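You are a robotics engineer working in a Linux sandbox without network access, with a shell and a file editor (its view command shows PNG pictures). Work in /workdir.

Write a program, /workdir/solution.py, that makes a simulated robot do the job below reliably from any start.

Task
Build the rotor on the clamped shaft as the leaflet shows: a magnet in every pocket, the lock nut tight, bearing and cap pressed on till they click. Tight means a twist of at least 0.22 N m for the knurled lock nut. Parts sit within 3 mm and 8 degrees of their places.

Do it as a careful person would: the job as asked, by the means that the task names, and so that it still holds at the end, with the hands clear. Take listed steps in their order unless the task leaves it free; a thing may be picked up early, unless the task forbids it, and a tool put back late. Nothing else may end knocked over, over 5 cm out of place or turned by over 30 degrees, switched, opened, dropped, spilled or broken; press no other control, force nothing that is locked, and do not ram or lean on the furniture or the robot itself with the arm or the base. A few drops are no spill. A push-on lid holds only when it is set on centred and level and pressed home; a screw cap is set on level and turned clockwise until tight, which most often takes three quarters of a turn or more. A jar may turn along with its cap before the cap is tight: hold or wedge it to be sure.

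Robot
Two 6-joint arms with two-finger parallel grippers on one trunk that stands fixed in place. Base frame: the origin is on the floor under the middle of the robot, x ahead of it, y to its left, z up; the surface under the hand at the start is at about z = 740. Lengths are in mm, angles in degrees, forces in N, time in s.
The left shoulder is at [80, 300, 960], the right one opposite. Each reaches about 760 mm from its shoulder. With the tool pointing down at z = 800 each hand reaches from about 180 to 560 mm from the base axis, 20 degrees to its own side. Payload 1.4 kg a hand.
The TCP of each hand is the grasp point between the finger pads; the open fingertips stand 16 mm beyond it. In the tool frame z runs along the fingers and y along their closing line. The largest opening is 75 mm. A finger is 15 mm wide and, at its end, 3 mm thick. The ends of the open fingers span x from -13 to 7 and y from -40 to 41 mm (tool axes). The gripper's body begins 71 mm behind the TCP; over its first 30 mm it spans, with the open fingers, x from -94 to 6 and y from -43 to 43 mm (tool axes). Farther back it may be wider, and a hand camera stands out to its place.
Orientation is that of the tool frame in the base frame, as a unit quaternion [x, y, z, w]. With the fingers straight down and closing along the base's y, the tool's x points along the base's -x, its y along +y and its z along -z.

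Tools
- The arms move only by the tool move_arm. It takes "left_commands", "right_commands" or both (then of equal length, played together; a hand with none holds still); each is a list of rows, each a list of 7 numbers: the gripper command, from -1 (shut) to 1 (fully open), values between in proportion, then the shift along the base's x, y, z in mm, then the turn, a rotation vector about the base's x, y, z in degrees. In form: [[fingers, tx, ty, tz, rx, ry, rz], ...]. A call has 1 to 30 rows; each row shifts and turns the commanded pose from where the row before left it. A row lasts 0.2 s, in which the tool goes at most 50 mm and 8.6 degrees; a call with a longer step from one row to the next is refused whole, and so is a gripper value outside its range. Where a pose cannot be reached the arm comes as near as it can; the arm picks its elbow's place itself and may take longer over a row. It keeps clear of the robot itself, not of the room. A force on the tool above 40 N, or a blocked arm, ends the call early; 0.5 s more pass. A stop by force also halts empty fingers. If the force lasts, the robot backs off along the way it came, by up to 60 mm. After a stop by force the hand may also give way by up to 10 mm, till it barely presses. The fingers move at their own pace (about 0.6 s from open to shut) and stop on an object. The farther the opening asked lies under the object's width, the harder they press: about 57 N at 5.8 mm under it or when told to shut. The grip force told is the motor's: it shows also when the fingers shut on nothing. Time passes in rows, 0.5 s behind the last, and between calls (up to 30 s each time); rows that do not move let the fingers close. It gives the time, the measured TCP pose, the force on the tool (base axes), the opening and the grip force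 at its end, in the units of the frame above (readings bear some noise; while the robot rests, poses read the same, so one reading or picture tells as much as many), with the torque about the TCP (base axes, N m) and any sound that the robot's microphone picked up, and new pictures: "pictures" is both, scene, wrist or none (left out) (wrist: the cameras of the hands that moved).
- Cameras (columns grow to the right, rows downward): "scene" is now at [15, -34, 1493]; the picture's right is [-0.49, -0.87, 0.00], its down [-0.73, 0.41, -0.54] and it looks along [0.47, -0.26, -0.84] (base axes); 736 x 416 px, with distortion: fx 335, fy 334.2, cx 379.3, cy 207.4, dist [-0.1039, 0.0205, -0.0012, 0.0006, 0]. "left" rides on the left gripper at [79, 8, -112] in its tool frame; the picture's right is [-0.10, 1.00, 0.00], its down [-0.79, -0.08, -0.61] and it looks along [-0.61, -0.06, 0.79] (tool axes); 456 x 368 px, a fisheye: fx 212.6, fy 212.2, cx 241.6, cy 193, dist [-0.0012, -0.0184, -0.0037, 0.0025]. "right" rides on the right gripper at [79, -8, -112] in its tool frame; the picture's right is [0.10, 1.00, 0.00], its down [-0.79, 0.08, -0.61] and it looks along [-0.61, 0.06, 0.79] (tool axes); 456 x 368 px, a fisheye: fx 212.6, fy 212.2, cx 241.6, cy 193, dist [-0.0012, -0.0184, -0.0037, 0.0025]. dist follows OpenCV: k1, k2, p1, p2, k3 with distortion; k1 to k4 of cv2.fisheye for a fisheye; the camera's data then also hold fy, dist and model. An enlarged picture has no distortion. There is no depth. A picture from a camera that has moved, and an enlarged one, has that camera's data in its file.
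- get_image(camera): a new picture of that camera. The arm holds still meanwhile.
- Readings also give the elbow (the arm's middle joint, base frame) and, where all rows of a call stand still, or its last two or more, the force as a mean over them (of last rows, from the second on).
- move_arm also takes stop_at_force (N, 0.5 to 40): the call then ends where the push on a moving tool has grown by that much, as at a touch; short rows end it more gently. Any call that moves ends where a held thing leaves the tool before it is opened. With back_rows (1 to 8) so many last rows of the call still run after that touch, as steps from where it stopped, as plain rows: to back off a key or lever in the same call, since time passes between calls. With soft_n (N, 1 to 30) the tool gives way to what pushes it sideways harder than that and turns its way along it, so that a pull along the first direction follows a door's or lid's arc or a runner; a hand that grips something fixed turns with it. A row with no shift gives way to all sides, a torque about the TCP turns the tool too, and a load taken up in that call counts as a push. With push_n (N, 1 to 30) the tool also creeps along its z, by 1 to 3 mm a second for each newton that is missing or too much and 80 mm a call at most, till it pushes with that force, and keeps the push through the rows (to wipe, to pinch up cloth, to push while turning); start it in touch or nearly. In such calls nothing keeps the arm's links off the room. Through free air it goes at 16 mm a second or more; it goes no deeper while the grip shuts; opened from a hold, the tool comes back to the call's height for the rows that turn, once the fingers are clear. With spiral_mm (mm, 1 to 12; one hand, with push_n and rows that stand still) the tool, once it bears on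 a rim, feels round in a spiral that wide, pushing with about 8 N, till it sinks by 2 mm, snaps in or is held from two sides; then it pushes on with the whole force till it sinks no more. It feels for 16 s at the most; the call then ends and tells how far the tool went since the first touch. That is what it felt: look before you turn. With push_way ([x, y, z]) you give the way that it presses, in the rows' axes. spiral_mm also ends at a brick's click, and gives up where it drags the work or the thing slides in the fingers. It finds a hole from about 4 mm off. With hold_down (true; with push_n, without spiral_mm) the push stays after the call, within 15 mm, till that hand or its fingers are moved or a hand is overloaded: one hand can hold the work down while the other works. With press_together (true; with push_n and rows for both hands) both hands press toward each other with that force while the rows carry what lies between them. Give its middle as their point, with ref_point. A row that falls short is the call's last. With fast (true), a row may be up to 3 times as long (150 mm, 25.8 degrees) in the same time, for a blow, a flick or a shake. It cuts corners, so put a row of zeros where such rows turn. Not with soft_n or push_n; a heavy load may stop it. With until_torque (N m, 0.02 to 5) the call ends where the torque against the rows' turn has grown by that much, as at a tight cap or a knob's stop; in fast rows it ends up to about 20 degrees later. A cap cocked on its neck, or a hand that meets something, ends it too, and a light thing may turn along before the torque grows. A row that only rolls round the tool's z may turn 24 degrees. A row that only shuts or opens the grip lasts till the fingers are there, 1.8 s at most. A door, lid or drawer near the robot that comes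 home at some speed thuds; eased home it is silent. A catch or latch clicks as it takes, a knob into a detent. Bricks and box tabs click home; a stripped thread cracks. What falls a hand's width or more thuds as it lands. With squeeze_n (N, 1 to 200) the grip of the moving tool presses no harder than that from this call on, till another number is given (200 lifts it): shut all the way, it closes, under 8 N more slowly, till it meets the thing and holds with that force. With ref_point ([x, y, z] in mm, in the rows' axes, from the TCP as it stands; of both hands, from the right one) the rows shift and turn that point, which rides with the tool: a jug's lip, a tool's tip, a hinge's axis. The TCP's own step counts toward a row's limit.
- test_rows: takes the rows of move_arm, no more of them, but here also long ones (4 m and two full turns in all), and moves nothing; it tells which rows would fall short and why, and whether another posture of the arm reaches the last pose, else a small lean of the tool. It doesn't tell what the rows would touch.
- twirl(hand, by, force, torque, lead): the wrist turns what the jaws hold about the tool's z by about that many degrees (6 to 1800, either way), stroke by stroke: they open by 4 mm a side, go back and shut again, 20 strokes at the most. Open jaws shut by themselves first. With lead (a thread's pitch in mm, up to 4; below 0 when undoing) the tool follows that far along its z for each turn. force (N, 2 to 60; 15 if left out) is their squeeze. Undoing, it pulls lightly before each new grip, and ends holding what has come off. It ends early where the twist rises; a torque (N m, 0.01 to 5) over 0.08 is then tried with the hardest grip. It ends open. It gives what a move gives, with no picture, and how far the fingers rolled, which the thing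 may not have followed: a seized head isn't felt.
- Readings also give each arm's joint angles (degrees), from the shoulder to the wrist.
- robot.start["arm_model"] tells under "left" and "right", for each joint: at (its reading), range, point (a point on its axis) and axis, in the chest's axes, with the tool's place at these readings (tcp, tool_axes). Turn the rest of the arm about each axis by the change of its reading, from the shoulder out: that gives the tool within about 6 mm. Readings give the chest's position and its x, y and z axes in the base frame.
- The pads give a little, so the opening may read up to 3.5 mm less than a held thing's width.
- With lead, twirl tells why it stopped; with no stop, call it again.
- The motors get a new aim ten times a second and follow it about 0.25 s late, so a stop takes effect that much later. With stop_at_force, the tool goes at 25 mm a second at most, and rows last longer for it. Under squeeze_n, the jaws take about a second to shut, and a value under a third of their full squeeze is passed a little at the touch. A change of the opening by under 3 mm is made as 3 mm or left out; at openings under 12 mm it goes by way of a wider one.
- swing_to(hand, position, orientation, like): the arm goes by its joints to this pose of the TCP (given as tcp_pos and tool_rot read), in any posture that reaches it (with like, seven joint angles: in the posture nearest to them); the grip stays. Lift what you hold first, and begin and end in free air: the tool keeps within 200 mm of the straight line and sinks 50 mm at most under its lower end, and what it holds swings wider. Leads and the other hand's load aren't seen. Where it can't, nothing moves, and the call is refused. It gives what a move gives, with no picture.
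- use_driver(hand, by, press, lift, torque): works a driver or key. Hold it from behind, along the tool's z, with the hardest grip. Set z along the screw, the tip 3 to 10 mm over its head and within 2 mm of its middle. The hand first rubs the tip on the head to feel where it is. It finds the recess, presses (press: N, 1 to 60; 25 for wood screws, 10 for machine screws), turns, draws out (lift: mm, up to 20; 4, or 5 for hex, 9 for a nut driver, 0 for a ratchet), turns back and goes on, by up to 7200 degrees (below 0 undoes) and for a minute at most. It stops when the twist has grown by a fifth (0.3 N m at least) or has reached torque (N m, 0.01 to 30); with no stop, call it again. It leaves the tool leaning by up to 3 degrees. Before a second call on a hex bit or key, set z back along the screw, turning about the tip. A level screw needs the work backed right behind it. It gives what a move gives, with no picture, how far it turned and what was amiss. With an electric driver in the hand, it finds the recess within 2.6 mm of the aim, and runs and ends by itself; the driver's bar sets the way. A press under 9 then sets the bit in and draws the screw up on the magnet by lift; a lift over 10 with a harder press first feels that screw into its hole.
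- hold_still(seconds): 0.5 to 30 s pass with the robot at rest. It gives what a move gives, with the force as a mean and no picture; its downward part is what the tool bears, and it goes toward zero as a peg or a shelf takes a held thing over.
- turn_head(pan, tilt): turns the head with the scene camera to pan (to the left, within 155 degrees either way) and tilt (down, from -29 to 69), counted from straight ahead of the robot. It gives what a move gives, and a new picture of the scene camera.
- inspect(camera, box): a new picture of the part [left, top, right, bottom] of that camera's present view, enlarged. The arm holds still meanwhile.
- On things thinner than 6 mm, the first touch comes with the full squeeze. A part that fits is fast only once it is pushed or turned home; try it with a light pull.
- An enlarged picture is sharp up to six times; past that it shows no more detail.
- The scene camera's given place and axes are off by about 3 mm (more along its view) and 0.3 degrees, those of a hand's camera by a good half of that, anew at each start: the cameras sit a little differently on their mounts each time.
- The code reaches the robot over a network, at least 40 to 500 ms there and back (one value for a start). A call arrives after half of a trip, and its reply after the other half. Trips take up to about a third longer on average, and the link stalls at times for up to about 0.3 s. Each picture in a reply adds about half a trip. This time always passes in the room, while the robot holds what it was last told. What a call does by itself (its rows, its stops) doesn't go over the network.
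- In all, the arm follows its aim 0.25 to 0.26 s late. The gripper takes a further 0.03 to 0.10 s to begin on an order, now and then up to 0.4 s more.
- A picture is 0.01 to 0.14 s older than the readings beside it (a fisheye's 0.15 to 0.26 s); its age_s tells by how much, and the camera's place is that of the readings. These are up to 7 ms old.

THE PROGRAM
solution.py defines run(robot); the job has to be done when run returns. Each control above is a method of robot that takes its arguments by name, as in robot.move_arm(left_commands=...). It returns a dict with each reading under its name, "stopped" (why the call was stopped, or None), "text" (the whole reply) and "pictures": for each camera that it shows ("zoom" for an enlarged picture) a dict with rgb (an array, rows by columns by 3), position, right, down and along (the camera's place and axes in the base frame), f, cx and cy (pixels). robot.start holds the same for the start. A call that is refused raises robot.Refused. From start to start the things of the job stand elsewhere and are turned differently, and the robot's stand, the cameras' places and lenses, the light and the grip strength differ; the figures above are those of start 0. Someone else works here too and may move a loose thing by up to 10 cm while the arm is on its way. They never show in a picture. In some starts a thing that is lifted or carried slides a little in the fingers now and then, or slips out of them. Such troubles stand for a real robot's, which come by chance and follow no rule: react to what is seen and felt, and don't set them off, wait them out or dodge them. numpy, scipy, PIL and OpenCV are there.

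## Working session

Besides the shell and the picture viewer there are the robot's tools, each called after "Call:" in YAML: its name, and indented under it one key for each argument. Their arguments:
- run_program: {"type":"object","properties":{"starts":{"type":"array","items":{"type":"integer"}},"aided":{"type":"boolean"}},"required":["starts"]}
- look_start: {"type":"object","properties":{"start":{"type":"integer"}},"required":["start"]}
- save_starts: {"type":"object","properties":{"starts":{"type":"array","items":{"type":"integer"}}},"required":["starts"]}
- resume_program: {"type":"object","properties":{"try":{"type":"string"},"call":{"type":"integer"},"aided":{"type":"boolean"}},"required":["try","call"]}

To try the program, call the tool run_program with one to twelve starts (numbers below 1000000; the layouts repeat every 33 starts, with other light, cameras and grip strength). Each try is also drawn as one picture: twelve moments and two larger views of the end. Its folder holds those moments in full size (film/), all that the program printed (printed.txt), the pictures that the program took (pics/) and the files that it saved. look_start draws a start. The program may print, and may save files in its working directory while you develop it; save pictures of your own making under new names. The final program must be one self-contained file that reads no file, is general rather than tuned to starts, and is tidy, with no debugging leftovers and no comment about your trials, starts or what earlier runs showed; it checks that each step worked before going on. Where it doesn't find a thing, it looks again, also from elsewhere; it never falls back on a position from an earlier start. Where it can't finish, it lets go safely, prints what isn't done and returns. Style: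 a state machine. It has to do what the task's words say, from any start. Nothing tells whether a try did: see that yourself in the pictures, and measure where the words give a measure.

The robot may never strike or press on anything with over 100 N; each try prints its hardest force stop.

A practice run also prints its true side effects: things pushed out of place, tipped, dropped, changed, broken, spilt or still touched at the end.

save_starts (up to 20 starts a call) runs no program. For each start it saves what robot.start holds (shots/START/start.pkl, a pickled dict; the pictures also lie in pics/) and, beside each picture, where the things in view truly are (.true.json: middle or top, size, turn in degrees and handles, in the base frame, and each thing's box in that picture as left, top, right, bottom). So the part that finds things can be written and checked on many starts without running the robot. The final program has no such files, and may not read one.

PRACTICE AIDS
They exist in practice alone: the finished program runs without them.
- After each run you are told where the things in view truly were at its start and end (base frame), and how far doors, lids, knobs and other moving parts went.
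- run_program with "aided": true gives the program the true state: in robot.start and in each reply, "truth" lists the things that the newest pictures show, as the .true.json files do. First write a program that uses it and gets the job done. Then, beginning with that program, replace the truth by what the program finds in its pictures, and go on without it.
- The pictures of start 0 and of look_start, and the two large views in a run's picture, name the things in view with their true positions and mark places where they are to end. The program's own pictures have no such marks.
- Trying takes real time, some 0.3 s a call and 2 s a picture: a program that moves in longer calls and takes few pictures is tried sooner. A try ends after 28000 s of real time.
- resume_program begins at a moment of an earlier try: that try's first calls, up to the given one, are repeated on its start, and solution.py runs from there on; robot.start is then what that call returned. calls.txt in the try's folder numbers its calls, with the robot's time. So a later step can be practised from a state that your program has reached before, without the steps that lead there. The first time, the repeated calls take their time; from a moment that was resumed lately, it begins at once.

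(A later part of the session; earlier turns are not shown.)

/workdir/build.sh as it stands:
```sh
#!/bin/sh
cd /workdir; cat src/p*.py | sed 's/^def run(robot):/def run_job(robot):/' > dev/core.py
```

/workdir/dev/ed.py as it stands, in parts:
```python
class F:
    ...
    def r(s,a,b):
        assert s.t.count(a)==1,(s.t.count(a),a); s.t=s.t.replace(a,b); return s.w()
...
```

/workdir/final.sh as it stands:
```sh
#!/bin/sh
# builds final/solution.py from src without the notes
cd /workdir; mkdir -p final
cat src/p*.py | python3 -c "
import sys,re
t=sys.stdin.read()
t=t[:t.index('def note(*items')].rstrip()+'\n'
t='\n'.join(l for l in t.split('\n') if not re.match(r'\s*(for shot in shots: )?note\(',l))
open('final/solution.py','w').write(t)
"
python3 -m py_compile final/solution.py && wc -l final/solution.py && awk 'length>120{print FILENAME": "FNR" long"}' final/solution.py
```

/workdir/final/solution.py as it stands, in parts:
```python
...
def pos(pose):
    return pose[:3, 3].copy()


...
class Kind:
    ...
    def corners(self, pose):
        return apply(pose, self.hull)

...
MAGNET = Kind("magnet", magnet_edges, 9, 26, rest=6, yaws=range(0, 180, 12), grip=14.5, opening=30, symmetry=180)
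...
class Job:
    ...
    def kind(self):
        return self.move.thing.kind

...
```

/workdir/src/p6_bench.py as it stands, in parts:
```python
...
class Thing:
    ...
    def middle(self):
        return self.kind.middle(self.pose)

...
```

```bash
cd /workdir; cat src/p3_parts.py src/p4_head.py
```

```text
# --------------------------------------------------------------------- parts
# A part's frame has its origin in the middle of its underside and z up.

TABLE = 740.0
POCKET_RADIUS = 22.3
TRAY_SLOTS = np.array([[x, y, 0.0] for x in (-55, 0, 55) for y in (-69, -23, 23, 69)])


def outline(radius, low, high, eye, channel, sign, count=14):
    """The silhouette of an upright cylinder."""
    near = heading(eye)
    top = ring(radius, high, channel, sign, count, (near + 95, near + 265))
    bottom = ring(radius, low, channel, sign, count, (near - 80, near + 80))
    top[:, 8], bottom[:, 8] = 1, -1
    return np.vstack([top, bottom,
                      flanks(radius, low + 1, high - 1, eye, channel, sign, max(1, int((high - low) / 4)))])


def box_outline(half, eye, channel, spacing, grazing=0.0):
    """The silhouette of a box that stands on its underside. Faces seen at a grazing angle are left out of it."""
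    half = np.array(half, float)
    eye = eye - half * UP
    seen = np.sign(eye) * (np.abs(eye) - half > grazing * np.linalg.norm(eye))
    edges = []
    for k, (i, j) in enumerate([(1, 2), (0, 2), (0, 1)]):
        for a, b in [(1, 1), (1, -1), (-1, 1), (-1, -1)]:
            if (seen[i] == a) != (seen[j] == b):
                out = a * np.eye(3)[i] + b * np.eye(3)[j]
                middle, reach = (out + UP) * half, half * np.eye(3)[k]
                edges.append(line(middle - reach, middle + reach, unit(out), channel, 1,
                                  max(6, int(2 * half[k] / spacing)), 0.5 / half[k]))
    return np.vstack(edges)


def collar_edges(eye):
    return outline(23.8, 10, 22, eye, BRIGHT, 1, 10)


def plate_outline(eye):
    return np.vstack([rectangle(49.5, 59.5, 9, GREEN, 1, 8.0), collar_edges(eye)])


def plate_edges(eye):
    sockets = [placed(shift(41 * a, 51 * b), ring(2.1, 13, BRIGHT, 1, 12)) for a in (1, -1) for b in (1, -1)]
    return np.vstack(sockets + [rectangle(48.6, 58.6, 10, BRIGHT, 0, 8.0),
                                placed(shift(39), rectangle(4.5, 31.2, 10, BRIGHT, 0, 6.0))])


def pocket_edges(index):
    return placed(rot_z(60 * index) @ shift(POCKET_RADIUS), rectangle(2.8, 9.35, 26, BRIGHT, 1))


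def core_edges(eye):
    return np.vstack([pocket_edges(k) for k in range(6)])


def disc_edges(eye):
    return np.vstack([outline(28.5, 0.4, 4.6, eye, YELLOW, -1), ring(9.7, 5, ANY, 0, 16)])


def nut_edges(eye):
    edges = outline(15.6, 0, 12, eye, BRIGHT, 1)
    edges[edges[:, 2] == 12, 9:] = ANY, 0
    return np.vstack([edges, ring(6.55, 12, BRIGHT, 1, 16)])


def bearing_edges(eye):
    return np.vstack([ring(12.4, 8.5, RED, -1, 24), ring(7.35, 8.5, RED, 1, 16),
                      outline(15, 0.5, 8.5, eye, ANY, 0, 6)])


def cap_edges(eye):
    return np.vstack([outline(7.95, 0, 14.3, eye, GREEN, -1), ring(4, 15, GREEN, 1, 12)])


def magnet_outline(eye, channel, grazing=0.0):
    """The silhouette of a magnet, whose ends are chamfered."""
    edges = box_outline([2.5, 9, 13], eye, channel, 2.0, grazing)
    out, sight = np.sign(edges[:, 6:9]), eye - edges[:, :3]
    steep = np.abs(sight[:, 2:]) > np.abs((sight * out)[:, :2].sum(1, keepdims=True))
    edges[:, :3] -= 0.7 * np.abs(out[:, 2:]) * out * np.where(steep, UP, 1 - UP)
    return edges


def magnet_edges(eye, held=False):
    """What the fingers, or else the tray's walls, leave in sight of a glossy magnet that stands."""
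    edges = magnet_outline(eye, BRIGHT, 0.15)
    across = np.abs(edges[:, 3:5] @ unit(eye[:2])) + np.abs(edges[:, 5]) < 0.5
    if held:
        edges[across, 9:] = ANY, 0
        free = across | (edges[:, 2] < 13)
        return edges[free] if free.sum() >= 8 else edges
    faceways, endways, _ = np.abs(unit(eye))
    if 0.15 < faceways < 0.25:
        way = np.sign(eye[0])
        return np.vstack([edges[edges[:, 2] > 14],
                          line([2.4 * way, -9, 25.4], [2.4 * way, 9, 25.4], [way, 0, 0], BRIGHT, 0, 9)])
    if faceways > 0.15 or endways < 0.15:
        return edges[edges[:, 2] >= 8]
    way = np.sign(eye[1])
    edges[across & (edges[:, 2] > 13), 10] = 0
    return np.vstack([edges[across | (edges[:, 2] >= 8)],
                      line([-2, 9 * way, 25.3], [2, 9 * way, 25.3], [0, way, 0], BRIGHT, -1)])


def tray_outline(eye):
    return box_outline([67, 93.5, 7], eye, GREEN, 12.0)


def tray_edges(eye):
    slots = [shift(*slot) @ shift(z=6) for slot in TRAY_SLOTS]
    magnets = np.vstack([placed(slot, box_outline([2.5, 9, 13], eye - pos(slot), BRIGHT, 6.0)) for slot in slots])
    return np.vstack([tray_outline(eye), magnets[magnets[:, 2] > 16][::2]])


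class Kind:
    """A kind of part: its look and size, the height at which it usually rests, and how it is gripped.

    yaws are the turns that look different; a part may be put down turned by any multiple of symmetry.
    grip is the height of the fingertips over its underside. tint is a channel, and the sign of its change off the part.
    weight is in newtons.
    """

    def __init__(self, name, edges, radius, height, rest=0, yaws=(0,), grip=0, opening=75, symmetry=10, tint=(PALE, 1),
                 weight=0.0):
        self.name, self.edges, self.radius, self.height, self.rest = name, edges, radius, height, rest
        self.weight = weight
        self.yaws, self.grip, self.opening, self.symmetry, self.tint = yaws, grip, opening, symmetry, tint
        rim = ring(radius, 0, ANY, 0, 16)[:, :3]
        if name == "magnet":
            rim = np.array([[x, y, 0] for x in (-2.5, 2.5) for y in (-9, 9)])
        self.hull = np.vstack([rim, rim + height * UP])

    def middle(self, pose):
        return apply(pose, [0, 0, self.height / 2])

    def flipped(self, pose):
        return pose @ shift(z=self.height) @ rot_x(180)

    def corners(self, pose):
        return apply(pose, self.hull)

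    def grounded(self, pose):
        return raised(pose, TABLE - self.corners(pose)[:, 2].min())

    def squared(self, pose, within):
        """The pose, set level if it is within so many degrees of that, and top up if both ends are alike."""
        if pose[2, 2] < 0 and self is not CAP:
            pose = self.flipped(pose)
        axes = pose[:3, :3].T if self is MAGNET else pose[:3, 2:3].T
        axis = max([*axes, *-axes], key=lambda axis: axis[2])
        angle = np.degrees(np.arccos(min(axis[2], 1.0)))
        return turned(pose, self.middle(pose), angle * unit(np.cross(axis, UP))) if angle < within else pose

    def width(self, grip):
        """The part's width between the jaws; grip is the tool's pose in the part's frame."""
        return (5, 18, 26)[np.abs(grip[:3, 1]).argmax()] if self is MAGNET else round(2 * self.radius)


COLLAR = Kind("collar", collar_edges, 24, 22)
PLATE = Kind("plate", plate_outline, 75, 10, yaws=range(0, 180, 5))
TRAY = Kind("tray", tray_edges, 67, 14, yaws=range(0, 180, 4))
DISC = Kind("disc", disc_edges, 28.5, 5, rest=17, grip=-5.5, opening=68, tint=(YELLOW, -1), weight=0.9)
CORE = Kind("core", core_edges, 29, 26, yaws=range(0, 60, 6), grip=10, opening=68, symmetry=360, weight=3.5)
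MAGNET = Kind("magnet", magnet_edges, 9, 26, rest=6, yaws=range(0, 180, 12), grip=14.5, opening=30, symmetry=180)
NUT = Kind("nut", nut_edges, 15.7, 12, grip=2.5, opening=44, weight=0.6)
BEARING = Kind("bearing", bearing_edges, 15, 9, grip=1.5, opening=42)
CAP = Kind("cap", cap_edges, 8, 15, grip=4, opening=28, tint=(GREEN, -1))


def candidates(shot, kind, poses, reach, blur, count=1):
    """The best places for a part within reach (mm) of any of the poses, as (score, pose)."""
    scale = shot.scale(pos(poses[0]))
    found = []
    for pose in poses:
        found += search(shot, kind.edges(shot.eye(pose)), pose, np.multiply(reach, scale), blur, count,
                        kind.radius * scale)
    return strongest(found, 1.6 * kind.radius)[:count]


def strongest(found, apart):
    kept = []
    for score, pose in sorted(found, key=lambda item: -item[0]):
        if all(np.linalg.norm(pos(pose) - pos(other)) > apart for _, other in kept):
            kept.append((score, pose))
    return kept


def find_plate(shot, guess, reach, yaws, sigma):
    """Fits the shaft's plate: first its outline, then its bolts and label."""
    best = None
    for _, pose in candidates(shot, PLATE, [guess @ rot_z(yaw) for yaw in yaws], reach, 3.0):
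        rough = fit(shot, plate_outline(shot.eye(pose)), pose, sigma, (14, 10, 7, 5, 3)).pose
        for start in [rough @ shift(z=z) @ rot_z(turn) for turn in (0, 180) for z in (0, -2, 2)]:
            match = fit(shot, plate_edges(None), start, sigma, (5, 4, 3, 2, 2))
            if best is None or match.share > best.share:
                best = match
    return best


def refit(shot, kind, pose, sigma, prior=None, edges=None):
    """Fits a part that is known to a few pixels. A round part keeps its yaw."""
    sigma = [*sigma[:5], sigma[5] if len(kind.yaws) > 1 else 1e-3]
    edges = kind.edges(shot.eye(pose)) if edges is None else edges
    return fit(shot, edges, pose, sigma, (10, 7, 5, 3, 2, 2), prior, 0.55 if kind is NUT else 0.2)


def turned_to_mark(shot, core):
    """The core's pose, turned by sixths so that its x points along the red mark."""
    turns = [core @ rot_z(60 * k) for k in range(6)]
    return max(turns, key=lambda pose: shot.sample(apply(pose, [[x, 0, 26] for x in (11, 13, 15)]))[:, RED].sum())


def places_near(shot, kind, pose, reach):
    """Poses to start a fit from. There are several for a magnet, whose edges are easily taken for one another."""
    if kind is not MAGNET:
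        return [candidates(shot, kind, [pose @ rot_z(turn) for turn in kind.yaws], reach, 2.5)[0][1]]
    scale, found = shot.scale(pos(pose)), []
    for other in (pose @ rot_z(turn) for turn in (-8, 0, 8)):
        found += search(shot, kind.edges(shot.eye(other)), other, reach * scale, 2.5, 2, 3 * scale)
    return [pose] + [other for _, other in strongest(found, 3)[:3]]


def find_part(shot, kind, guess, reach, rise=3.0):
    """Finds a part that rests within reach of guess, level or tilted over an edge."""
    def near(*poses):
        return [start for pose in poses for start in places_near(shot, kind, pose, reach)]

    def best_fit(starts):
        return max((refit(shot, kind, start, [5, 5, rise, 0.5, 0.5, 5]) for start in starts), key=share_of)

    level = kind.squared(guess, 45)
    match = best_fit(near(level))
    if kind is not MAGNET and match.share < 0.8:
        match = max(match, best_fit(near(raised(level, 3 * rise))), key=share_of)
    starts = near(guess) if tilt_of(guess) > 3.5 else []
    if kind not in (DISC, MAGNET):
        starts.append(match.pose)
        if match.share < 0.8:
            starts += near(*[match.pose @ rot_z(way) @ rot_y(11) @ rot_z(-way) for way in range(0, 360, 60)])
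    for start in starts:
        tilted = refit(shot, kind, refit(shot, kind, start, [5, 5, rise, 4, 4, 5]).pose, [2, 2, rise / 3, 2, 2, 2])
        if tilt_of(tilted.pose) > 3.5 and tilted.share >= match.share:
            match = tilted
    if kind is CORE:
        match.pose = turned_to_mark(shot, match.pose)
    return match


def stances(kind):
    """Turns of a part that cover the ways in which it can come to rest."""
    if kind is MAGNET:
        square = [np.eye(4), rot_x(90), rot_y(90)]
        slanted = [turn for angle in (30, 60) for turn in (rot_x(angle), rot_y(angle), rot_x(angle) @ rot_y(90))]
        return [rot_z(yaw) @ turn for yaw in range(0, 360, 15) for turn in slanted + square * (yaw < 180)]
    tilts = [(0, 360), (14, 45), (28, 30), (90, 20)] + [(180, 360)] * (kind is CAP)
    return [rot_z(way) @ rot_y(tilt) @ rot_z(yaw)
            for tilt, step in tilts for way in range(0, 360, step) for yaw in kind.yaws]


def fallen_edges(kind, eye):
    """A part's edges as seen from any side. Only the cap looks different from below."""
    if kind is MAGNET:
        return magnet_outline(eye, PALE)
    turn = np.eye(4) if eye[2] > kind.height / 2 else kind.flipped(np.eye(4))
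    edges = kind.edges(apply(turn, eye))
    if kind is CAP:
        end = ring(4, 15, BRIGHT, -1, 16) if eye[2] > kind.height / 2 else ring(3.2, 15, BRIGHT, 1, 16)
        edges = np.vstack([edges[edges[:, 2] < 15], end])
    return placed(turn, edges)


def slide_fallen(shot, kind, pose, reach):
    blur = max(1.5, round(0.9 * shot.scale(pos(pose))) / 2)
    return search(shot, fallen_edges(kind, shot.eye(pose)), pose, reach * shot.scale(pos(pose)), blur)[0]


def stands_out(shot, kind, pose):
    """For each point of a magnet's outline, whether it is dark just inside it and paler outside it."""
    edges = placed(pose, fallen_edges(kind, shot.eye(pose)))
    if kind is not MAGNET:
        return np.ones(len(edges), bool)
    at, normal = shot.project(edges)
    inner, outer = (shot.sample_at(at + way * shot.scale(pos(pose)) * normal)[:, PALE] for way in (-1.3, 1.8))
    return inner < np.minimum(outer - 0.15, np.percentile(shot.channels[::16, ::16, PALE], 70) - 0.45)


def refit_fallen(shot, kind, prior, sigma):
    pose = prior
    for _ in range(2):
        edges = fallen_edges(kind, shot.eye(pose))
        match = refit(shot, kind, pose, sigma, prior, edges)
        pose = match.pose
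    return Match(pose, min(match.share, 0.1 + stands_out(shot, kind, pose).mean()))


def reconciled(shots, kind, poses):
    """The last of the poses, moved to where the lines of sight to all of them meet; and by how much they miss."""
    middles = [kind.middle(pose) for pose in poses]
    rays = [unit(middle - pos(shot.pose)) for shot, middle in zip(shots, middles)]
    weights = [np.eye(3) - 0.97 * np.outer(ray, ray) for ray in rays]
    point = np.linalg.solve(sum(weights), sum(weight @ middle for weight, middle in zip(weights, middles)))
    miss = max(np.linalg.norm(np.cross(ray, point - middle)) for ray, middle in zip(rays, middles))
    return shift(*point - middles[-1]) @ poses[-1], miss


def find_fallen(shots, kind, middle, reach):
    """Matches for a part that lies anyhow near a point and is seen from several sides."""
    found, matches = [], []
    for turn in stances(kind):
        start = shift(*middle) @ turn @ shift(z=-kind.height / 2)
        scores, poses = zip(*(slide_fallen(shot, kind, start, reach) for shot in shots))
        pose, miss = reconciled(shots, kind, poses)
        contrast = [stands_out(shot, kind, seen).mean() for shot, seen in zip(shots, poses)]
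        found.append((np.mean(scores) + 0.5 * np.mean(contrast) - 0.04 * max(0.0, miss - 2), pose))
    for _, pose in sorted(found, key=lambda item: -item[0])[:12]:
        for sigma in ([3, 3, 3, 6, 6, 6], [2, 2, 2, 1.5, 1.5, 1.5]):
            fits = []
            for shot in shots:
                fits.append(refit_fallen(shot, kind, slide_fallen(shot, kind, pose, 5)[1], sigma))
                pose = fits[-1].pose
            pose, miss = reconciled(shots, kind, [match.pose for match in fits])
        share = np.prod([match.share for match in fits]) ** (1 / len(fits))
        matches.append(Match(pose, share - 0.03 * max(0.0, miss - 3)))
    return matches


def disk(radius):
    return cv2.getStructuringElement(cv2.MORPH_ELLIPSE, (2 * radius + 1, 2 * radius + 1))


def patches(shot, kind, hulls, ignored=False):
    """Points on the bench where a shot shows a patch of a part's tint that none of the hulls explains."""
    level = TABLE + 8
    shrink = 1 / shot.scale(shot.on_level([shot.width / 2, shot.height / 2], level))
    tone = np.where(ignored, np.float32(-9), shot.channels[..., kind.tint[0]] * kind.tint[1])
    tone = cv2.resize(tone, None, fx=shrink, fy=shrink, interpolation=cv2.INTER_AREA)
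    wide, narrow = (cv2.morphologyEx(cv2.GaussianBlur(tone, (0, 0), 1.0), cv2.MORPH_CLOSE, disk(radius))
                    for radius in (int(kind.radius) + 10, 3))
    strength = (wide - narrow) * (tone > -4)
    for hull in hulls:
        cv2.fillConvexPoly(strength, cv2.convexHull(np.int32(shot.pixels(hull) * shrink)), 0)
    strength = cv2.GaussianBlur(cv2.erode(strength, disk(3)), (0, 0), 3.0)
    points = []
    while len(points) < 4 and strength.max() > 0.15:
        y, x = np.unravel_index(strength.argmax(), strength.shape)
        points.append(shot.on_level([x / shrink, y / shrink], level))
        cv2.circle(strength, (int(x), int(y)), int(kind.radius) + 12, 0, -1)
    return points


# --------------------------------------------------------------- head camera

TRUNK_HIDES = 220.0  # the head cannot see the bench nearer than this


class Head:
    """The scene camera. Its enlarged pictures are redrawn as if it looked straight down."""

    def __init__(self, robot):
        self.robot = robot
        self.picture = self.view = self.covered = self.beyond = None

    def aim(self, pan=0.0, tilt=60.0):
        self.picture = self.robot.turn_head(pan=pan, tilt=tilt)["pictures"]["scene"]

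    def zoom(self, points):
        """An enlarged shot that takes in the given points."""
        height, width = self.picture["rgb"].shape[:2]
        at = lens_pixels(self.picture, apply(inv(camera_pose(self.picture)), points))
        low = np.clip(at.min(0), 0, [width - 12, height - 12])
        high = np.clip(at.max(0), low + 12, [width, height])
        picture = self.robot.inspect(camera="scene", box=[*map(float, low), *map(float, high)])["pictures"]["zoom"]
        return Shot(picture, camera_pose(picture))

    def close_up(self, point, radius):
        corners = [[x, y, z] for x in (-radius, radius) for y in (-radius, radius) for z in (-5, 5)]
        return self.zoom(np.asarray(point) + corners)

    def overview(self, xs=(130, 830), ys=(-780, 720), tiles=(3, 3)):
        """The bench from above, one pixel a millimetre."""
        eye = pos(camera_pose(self.picture))
        pose = make_pose([[0, -1, 0], [-1, 0, 0], [0, 0, -1]], eye)
        y, x = np.meshgrid(np.arange(ys[1], ys[0], -1.0), np.arange(xs[1], xs[0], -1.0))
        ground = np.stack([x, y, np.full_like(x, TABLE + 10)], -1)
        rgb = np.zeros((*x.shape, 3), np.uint8)
        for rows in np.array_split(np.arange(x.shape[0]), tiles[0]):
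            for columns in np.array_split(np.arange(x.shape[1]), tiles[1]):
                tile = np.s_[rows[0]:rows[-1] + 1, columns[0]:columns[-1] + 1]
                points = ground[tile].reshape(-1, 3)
                shot = self.zoom(points[::97])
                at = shot.pixels(points).reshape(len(rows), len(columns), 2).astype(np.float32)
                rgb[tile] = cv2.remap(shot.rgb, at[..., 0], at[..., 1], cv2.INTER_LINEAR,
                                      borderMode=cv2.BORDER_REPLICATE)
        return Shot({"rgb": rgb, "f": eye[2] - TABLE - 10, "cx": ys[1] - eye[1], "cy": xs[1] - eye[0]}, pose)

    def survey(self):
        """Takes a new overview, and marks what lies beyond the bench's free top: floor, trunk and leaflet."""
        self.view = self.overview()
        green = np.clip(100 * cv2.medianBlur(self.view.channels[..., GREEN], 5) + 50, 0, 255).astype(np.uint8)
        other = cv2.threshold(green, 0, 1, cv2.THRESH_BINARY_INV | cv2.THRESH_OTSU)[1]
        self.covered = cv2.morphologyEx(other, cv2.MORPH_OPEN, disk(3)) > 0
        other = cv2.morphologyEx(other, cv2.MORPH_CLOSE, disk(8))
        labels = cv2.connectedComponents(cv2.morphologyEx(other, cv2.MORPH_OPEN, disk(36)))[1]
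        rim = np.r_[labels[0], labels[:, 0], labels[:, -1]]
        self.beyond = np.isin(labels, rim[rim > 0])

    def is_beyond(self, point):
        x, y = self.view.pixels(point)[0].astype(int)
        return not self.view.inside(np.array([[x, y]]))[0] or bool(self.beyond[y, x])

    def scan(self, kind, count):
        """The likeliest places of a kind of part in the overview, as (score, pose)."""
        found = []
        for x in np.arange(220, 830, 175):
            for y in np.arange(-690, 700, 175):
                poses = [upright([x, y, TABLE + kind.rest], yaw) for yaw in kind.yaws]
                found += candidates(self.view, kind, poses, 90, 1.5, min(count, 8))
        found = [(score - 0.3 * (kind is not TRAY and self.is_beyond(pos(pose))), pose) for score, pose in found]
        return strongest(found, 1.6 * kind.radius)[:count]

    def find_tray(self, last=None):
        """The tray's pose. One that has been seen before is looked for near that place."""
        if last is None:
            _, pose = self.scan(TRAY, 1)[0]
        else:
            edges = tray_outline(self.view.eye(last))
            found = [search(self.view, edges, last @ rot_z(turn), 110, 1.5)[0] for turn in range(-24, 25, 3)]
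            score, pose = search(self.view, edges, last, 6, 1.5)[0]
            _, pose = max(found + [(score + 0.12, pose)], key=lambda item: item[0])
        pose = fit(self.view, tray_outline(self.view.eye(pose)), pose, [5, 5, 0.1, 0.1, 0.1, 5]).pose
        corners = apply(pose, [[x, y, 10] for x in (-85, 85) for y in (-110, 110)])
        corners[:, 0] = np.maximum(corners[:, 0], TRUNK_HIDES)
        hull = cv2.convexHull(np.int32(self.view.pixels(corners)))
        self.beyond = cv2.fillConvexPoly(np.uint8(self.beyond), hull, 0) > 0
        return pose

    def still_sees(self, kind, pose):
        shot = self.close_up(kind.middle(pose), kind.radius + 25)
        match = refit_fallen(shot, kind, slide_fallen(shot, kind, pose, 8)[1], [3, 3, 3, 2, 2, 2])
        note("still", kind.name, match.share, inv(pose) @ match.pose)
        return match.share > 0.5

    def find_plate(self):
        best = None
        for _, collar in self.scan(COLLAR, 3):
            match = find_plate(self.close_up(pos(collar), 95), collar, 8, PLATE.yaws, [5, 5, 0.3, 0.1, 0.1, 5])
            if best is None or match.share > best.share:
                best = match
        return best
```

```bash
cd /workdir; cat src/p5_arm.py; cat dev/sol_full.py dev/sum.sh
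```

```text
# ---------------------------------------------------------------------- arms

TRAVEL_HEIGHT = 935.0
SLAB_FRONT, SLAB_END, SLAB_BOTTOM, SLAB_TOP = 168.0, 444.0, 790.0, 868.0  # the trunk's slab, with a berth
STIFFNESS = np.array([1500.0, 1500.0, 1500.0, 175.0, 175.0, 175.0])  # N mm a degree
ERROR_SIZES = np.r_[[3.0] * 6, [7.0] * 3, [1.7] * 3, [0.2] * 3]


@lru_cache
def hand_points(opening, side):
    """Points on the fingers, the gripper's body, the wrist and the camera, in the tool frame."""
    points, spacing = [], 4 if opening < 20 else 12
    for z in np.r_[np.arange(16, -61, -0.4 * spacing - 2), -75, -95]:
        rear = np.interp(z, [-48, -36, -20, 0, 16], [-90, -62, -42, -21, -5])
        thick = np.interp(z, [-70, -40, -15, 0, 16], [28, 17, 8, 4, 3])
        points += [[x, way * (opening / 2 + out), z] for x in np.linspace(rear, 6.5, 2 + int((6.5 - rear) / spacing))
                   for out in (0, thick) for way in (1, -1)]
    points += [[x, y, -71] for x in np.linspace(-94, 6, 9) for y in np.linspace(-43, 43, 9)]
    points += [[x, y, z] for x in (-94, -44, 6) for y in (-48, 0, 48) for z in (-110, -170, -240)]
    points += [[x, 0, -114] for x in range(15, 70, 12)]
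    points += [[83 + x, 8 * side + y, -118 + z] for x, z in ((-18, 0), (0, 18), (18, 0)) for y in (-14, 0, 14)]
    return np.array(points, float)


def trunk_depth(tool, hand):
    """How far a hand has to go forward to clear the slab that carries the arms."""
    x, y, z = apply(tool, hand).T
    return np.max(SLAB_FRONT - x, where=(np.abs(y) < SLAB_END) & (z > SLAB_BOTTOM) & (z < SLAB_TOP), initial=0.0)


def behind_trunk(eye, point):
    """How deep the line of sight from a hand camera to a point on the bench cuts into the slab."""
    x, y, _ = point + (eye - point) * min(1.0, (SLAB_TOP - point[2]) / max(eye[2] - point[2], 1.0))
    return max(0.0, min(SLAB_FRONT - x, SLAB_END + 10 - abs(y)))


class Setback(Exception):
    """A step went wrong; the hand is to be cleared and the bench looked over again."""


class Arm:
    """An arm with its hand camera.

    The joint readings are off by nearly constant angles. These, the shoulder's place as the head sees it and the
    camera's seat are estimated from views of the plate. Poses given to and by this class are corrected ones.
    """

    def __init__(self, robot, side):
        self.robot, self.side, self.name = robot, side, "left" if side > 0 else "right"
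        self.lens = robot.start["pictures"][self.name]
        self.errors = np.zeros(15)
        self.sightings = []
        self.sag, self.load = np.zeros(6), 0.0
        self.note(robot.start)
        self.command = self.reading
        self.mount = inv(self.reading) @ camera_pose(self.lens)
        self.jaws = self.width

    def note(self, reply):
        self.reply = reply
        turn = Rotation.from_quat(reply[self.name + "_tool_rot"]).as_matrix()
        self.reading = make_pose(turn, reply[self.name + "_tcp_pos"])
        self.width = reply[self.name + "_grip_width"]
        self.force = np.array(reply[self.name + "_contact_force"])
        return reply

    def corrected(self, reading, errors=None):
        errors = self.errors if errors is None else errors
        return shift(*errors[6:9]) @ forward(self.side, inverse(self.side, reading) + errors[:6])

    def pose(self):
        return self.corrected(self.reading)

    def seat(self, errors=None):
        """The camera's pose in the tool frame."""
        return self.mount @ nudge(np.eye(4), (self.errors if errors is None else errors)[9:])

    def joints_for(self, pose):
        return inverse(self.side, make_pose(pose[:3, :3], pose[:3, 3] - self.errors[6:9])) - self.errors[:6]

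    def margin(self, pose):
        return spare_angle(self.joints_for(pose))

    def add_sighting(self, shot, seen, known):
        """Refines the errors by a shot in which a thing with the known pose appeared at the seen pose."""
        self.sightings.append((shot.reading, inv(shot.pose) @ seen, known))

        def misses(errors):
            steps = [step_between(pose, self.corrected(reading, errors) @ self.seat(errors) @ relative)
                     for reading, relative, pose in self.sightings]
            return np.r_[(np.array(steps) / [0.8, 0.8, 1.0, 0.4, 0.4, 0.3]).ravel(), errors / ERROR_SIZES]

        self.errors = least_squares(misses, self.errors, loss="soft_l1", f_scale=2.0, x_scale=ERROR_SIZES).x

    def look(self, points):
        """An enlarged shot of the hand camera that takes in the given points."""
        height, width = self.lens["rgb"].shape[:2]
        at = lens_pixels(self.lens, apply(inv(self.pose() @ self.seat()), points))
        half = np.clip(np.ptp(at, axis=0).max() / 2, 30, 150)
        x, y = np.clip((at.min(0) + at.max(0)) / 2, half, [width - half, height - half])
        box = [float(x - half), float(y - half), float(x + half), float(y + half)]
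        picture = self.robot.inspect(camera=self.name, box=box)["pictures"]["zoom"]
        reading = camera_pose(picture) @ inv(self.mount)
        shot = Shot(picture, self.corrected(reading) @ self.seat())
        shot.reading, shot.tool = reading, self.corrected(reading)
        return shot

    def look_at(self, point, radius):
        return self.look(np.asarray(point) + radius * np.vstack([np.eye(3), -np.eye(3)]))

    def row(self, step=(0.0,) * 6):
        return [float(np.clip(self.jaws / 37.5 - 1, -1, 1)), *map(float, step)]

    def send(self, rows, **options):
        return self.note(self.robot.move_arm(**{self.name + "_commands": rows}, **options))

    def drive(self, commands, speed=150.0, rest=0, **options):
        """Runs through uncorrected poses at speed (mm a second)."""
        rows, last = [], self.command
        for command in commands:
            step = step_between(last, command)
            count = int(np.ceil(max(np.linalg.norm(step[:3]) / min(0.2 * speed, 48),
                                    np.linalg.norm(step[3:]) / min(0.1 * speed, 8), 1e-6)))
            rows += [self.row(step / count)] * count
            last = command
        rows += [self.row()] * rest
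        self.command = last
        for first in range(0, len(rows), 30):
            reply = self.send(rows[first:first + 30], **options)
            if reply["stopped"]:
                self.command = self.reading
                if not options:
                    raise Setback("the %s arm was stopped: %s" % (self.name, reply["stopped"]))
                break
            if any("out of reach" in key for key in reply):
                self.command = forward(self.side, inverse(self.side, self.reading) + self.sag)
                raise Setback("the %s arm fell short" % self.name)
        return reply

    def off_trunk(self, pose):
        return shift(trunk_depth(pose, hand_points(round(max(self.jaws, self.width)), self.side))) @ pose

    def strain(self, joints, point, force):
        """How far the soft joints give way while a point of the tool frame exerts a force."""
        ends = [apply(forward(self.side, joints + change), point) for change in np.vstack([np.eye(6), -np.eye(6)])]
        return np.degrees((np.array(ends[:6]) - ends[6:]) / 2 @ force) / STIFFNESS

    def move(self, *poses, lead=0.0, **options):
        """Runs through poses; the joints are aimed lead degrees beyond them, and beyond their sag under the load."""
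        commands = []
        for pose in poses:
            joints = self.joints_for(self.off_trunk(pose))
            aim = joints + self.sag + lead + self.strain(joints, np.zeros(3), self.load * UP)
            command = self.tipped(self.off_trunk(forward(self.side, aim)), range(-12, 13),
                                  lambda other: spare_angle(inverse(self.side, other), 6) > 0)
            commands.append(forward(self.side, np.clip(aim, JOINT_LOW, JOINT_HIGH)) if command is None else command)
        return self.drive(commands, **options)

    def press(self, pose, point, force, **options):
        """Makes the soft joints push with a force at a point of the tool frame, where the tool is held at pose."""
        return self.move(pose, lead=self.strain(self.joints_for(pose), point, force), speed=25.0, **options)

    def steer(self, pose, speed=40.0, gain=0.8):
        """Moves through free air, and learns how far the soft joints trail."""
        self.move(pose, speed=speed, rest=1)
        if self.margin(pose) > -3:
            trail = self.joints_for(self.off_trunk(pose)) - inverse(self.side, self.reading)
            self.sag = np.clip(self.sag + gain * trail, -4, 4)

    def descend(self, pose, heights):
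        """Comes down over a pose in stages, each of which corrects the next."""
        for height in heights:
            for _ in range(3):
                self.steer(raised(pose, height), speed=max(30.0, 3.0 * height))
                short = self.pose()[2, 3] - pose[2, 3] - height
                if short < (7 if height else 1.2):
                    break
            if short > 7:
                raise Setback("something is in the way of the %s hand" % self.name)

    def lift(self, height, speed=40.0):
        """Goes straight up, allowing for the friction of the joints that turn back."""
        pose = self.pose()
        goal = self.within_reach(raised(pose, height))
        goal = raised(pose, height) if goal is None else goal
        lead = 0.7 * np.tanh((self.joints_for(goal) - self.joints_for(pose)) / (0.015 * height))
        self.move(goal, lead=lead, speed=speed)

    def relax(self):
        """Takes the strain out of the joints."""
        self.sag[:] = 0
        self.move(self.pose())

    def route(self, start, end):
        """Poses on the way by the joints, kept from dipping under the straight line."""
        first, last = self.joints_for(start), self.joints_for(end)
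        poses = []
        for part in np.linspace(0, 1, 2 + int(np.abs(last - first).max() / 7))[1:]:
            pose = self.corrected(forward(self.side, first + part * (last - first)))
            lifted = raised(pose, max(0.0, start[2, 3] + part * (end[2, 3] - start[2, 3]) - pose[2, 3]))
            poses.append(lifted if self.margin(lifted) > 0 else pose)
        return poses

    def travel(self, pose):
        return self.move(*self.route(self.pose(), pose), speed=200.0)

    def tipped(self, pose, tips, will_do):
        """The pose, tipped towards or away from the shoulder as little as it takes; or None."""
        axis = unit(np.cross(pos(pose) - shoulder(self.side), UP))
        poses = (nudge(pose, np.r_[0, 0, 0, tip * axis]) for tip in sorted(tips, key=abs))
        return next(filter(will_do, poses), None)

    def within_reach(self, pose):
        return self.tipped(pose, range(-32, 49, 4), lambda other: self.margin(other) > 1)

    def column(self, pose, step=25.0):
        """Poses from just over this one up to the height of travel."""
        rise = max(TRAVEL_HEIGHT - pose[2, 3], 10.0)
        count, poses = int(np.ceil(rise / step)), [pose]
        for _ in range(count):
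            poses.append(self.off_trunk(raised(poses[-1], rise / count)))
        return [self.within_reach(pose) for pose in poses[1:]]

    def radial(self, point):
        return heading(np.asarray(point) - shoulder(self.side))

    def calibrate(self, plate):
        """Looks at the plate in several postures. Tells whether the views agree."""
        middle, good = apply(plate, [0, 0, 10]), 0
        for turn, lean in [(0, 5), (-60, 15), (-35, 0), (0, 28), (35, 0), (70, 15)]:
            views = [shift(*rot_z(self.radial(middle))[:3, 0] * -back)
                     @ tool_pose(middle + 185 * UP, self.radial(middle) + turn, lean) @ shift(50.0)
                     for back in range(0, 400, 15)]
            view = next((view for view in views if self.margin(view) > 4), None)
            if view is None:
                continue
            self.travel(view)
            first = not self.sightings
            shot = self.look_at(middle, 125 if first else 90)
            match = find_plate(shot, plate, 70 if first else 35, (-8, -4, 0, 4, 8), [15, 15, 15, 5, 5, 5])
            if match.share > 0.65:
                self.add_sighting(shot, match.pose, plate)
                good += 1
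        return good >= 3

    def swing(self, pose):
        joints = self.joints_for(pose)
        self.command = forward(self.side, joints)
        return self.note(self.robot.swing_to(
            hand=self.name, position=pos(self.command).tolist(), like=np.insert(joints, 2, 0.0).tolist(),
            orientation=Rotation.from_matrix(self.command[:3, :3]).as_quat().tolist()))

    def set_jaws(self, width, **options):
        self.jaws = width
        return self.send([self.row()], **options)

    def holds(self, width):
        """Whether the jaws stand as they do when shut on a thing this wide."""
        return abs(self.width + 1 - width) < min(3.0, 0.4 * width)

    def parking(self):
        """A pose beside the robot, out of the head's view."""
        return tool_pose([130, 560 * self.side, 960], 75 * self.side)


import sys; sys.path.insert(0,'/workdir/dev')
from run import *
def run(robot):
    robot,job,state,note=setup(robot)
    try: drive(robot,job,state,note)
    except Exception: print(traceback.format_exc()[-300:])
    print('left',len(job.todo),'setbacks',job.setbacks)
#!/bin/sh
# one line per start of a run
for d in /workdir/runs/$1_start*; do echo "== ${d##*_} $(stat -c %y $d/big0.npz | cut -c12-16)-$(stat -c %y $d/log.txt | cut -c12-16)"; grep -E " (SETBACK|lead1) " $d/notes.txt | sed -E 's/stopped in row.*hand\): //; s/; the commanded.*//; s/\.[0-9]\b//g; s/SETBACK //' | cut -c1-90 | head -${2:-14}; done
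```

```bash
cd /workdir; cat dev/ed.py | head -20; python3 - <<'E'
import sys; sys.path.insert(0,'dev')
from ed import F
f=F('p6')
f.r("""        kind, lowest = self.kind, self.kind.corners(pose)[:, 2].min()
        if kind is MAGNET:
            lines""","""        kind, lowest = self.kind, self.kind.corners(pose)[:, 2].min()
        caution = 1 + sum(np.linalg.norm(pos(miss) - kind.middle(pose)) < 30 for miss in self.bench.misses)
        if kind is MAGNET:
            lines""")
f.r("cost = 15 * abs(axis[2]) + ((lean - 10) / 30) ** 2 + np.linalg.norm(aside) / 6","cost = 15 * abs(axis[2]) + caution * (((lean - 10) / 30) ** 2 + np.linalg.norm(aside) / 6)")
E
grep -n caution src/p6_bench.py; ./build.sh; ./final.sh; python dev/lint.py; diff solution.py dev/sol_full.py && echo same
```

```text
class F:
    def __init__(s,p): s.p='/workdir/src/'+[f for f in __import__('os').listdir('/workdir/src') if f.startswith(p)][0]; s.t=open(s.p).read()
    def r(s,a,b):
        assert s.t.count(a)==1,(s.t.count(a),a); s.t=s.t.replace(a,b); return s.w()
    def b(s,a,z,new):
        assert s.t.count(a)==1,(s.t.count(a),a); i=s.t.index(a); j=s.t.index(z,i+len(a)) if z else len(s.t); s.t=s.t[:i]+new+s.t[j:]; return s.w()
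    def w(s): open(s.p,'w').write(s.t); return s
347:        caution = 1 + sum(np.linalg.norm(pos(miss) - kind.middle(pose)) < 30 for miss in self.bench.misses)
359:                cost = 15 * abs(axis[2]) + caution * (((lean - 10) / 30) ** 2 + np.linalg.norm(aside) / 6)
2300 final/solution.py
unused: []
plate_edges {'eye'}
core_edges {'eye'}
undefined: set()
same
```

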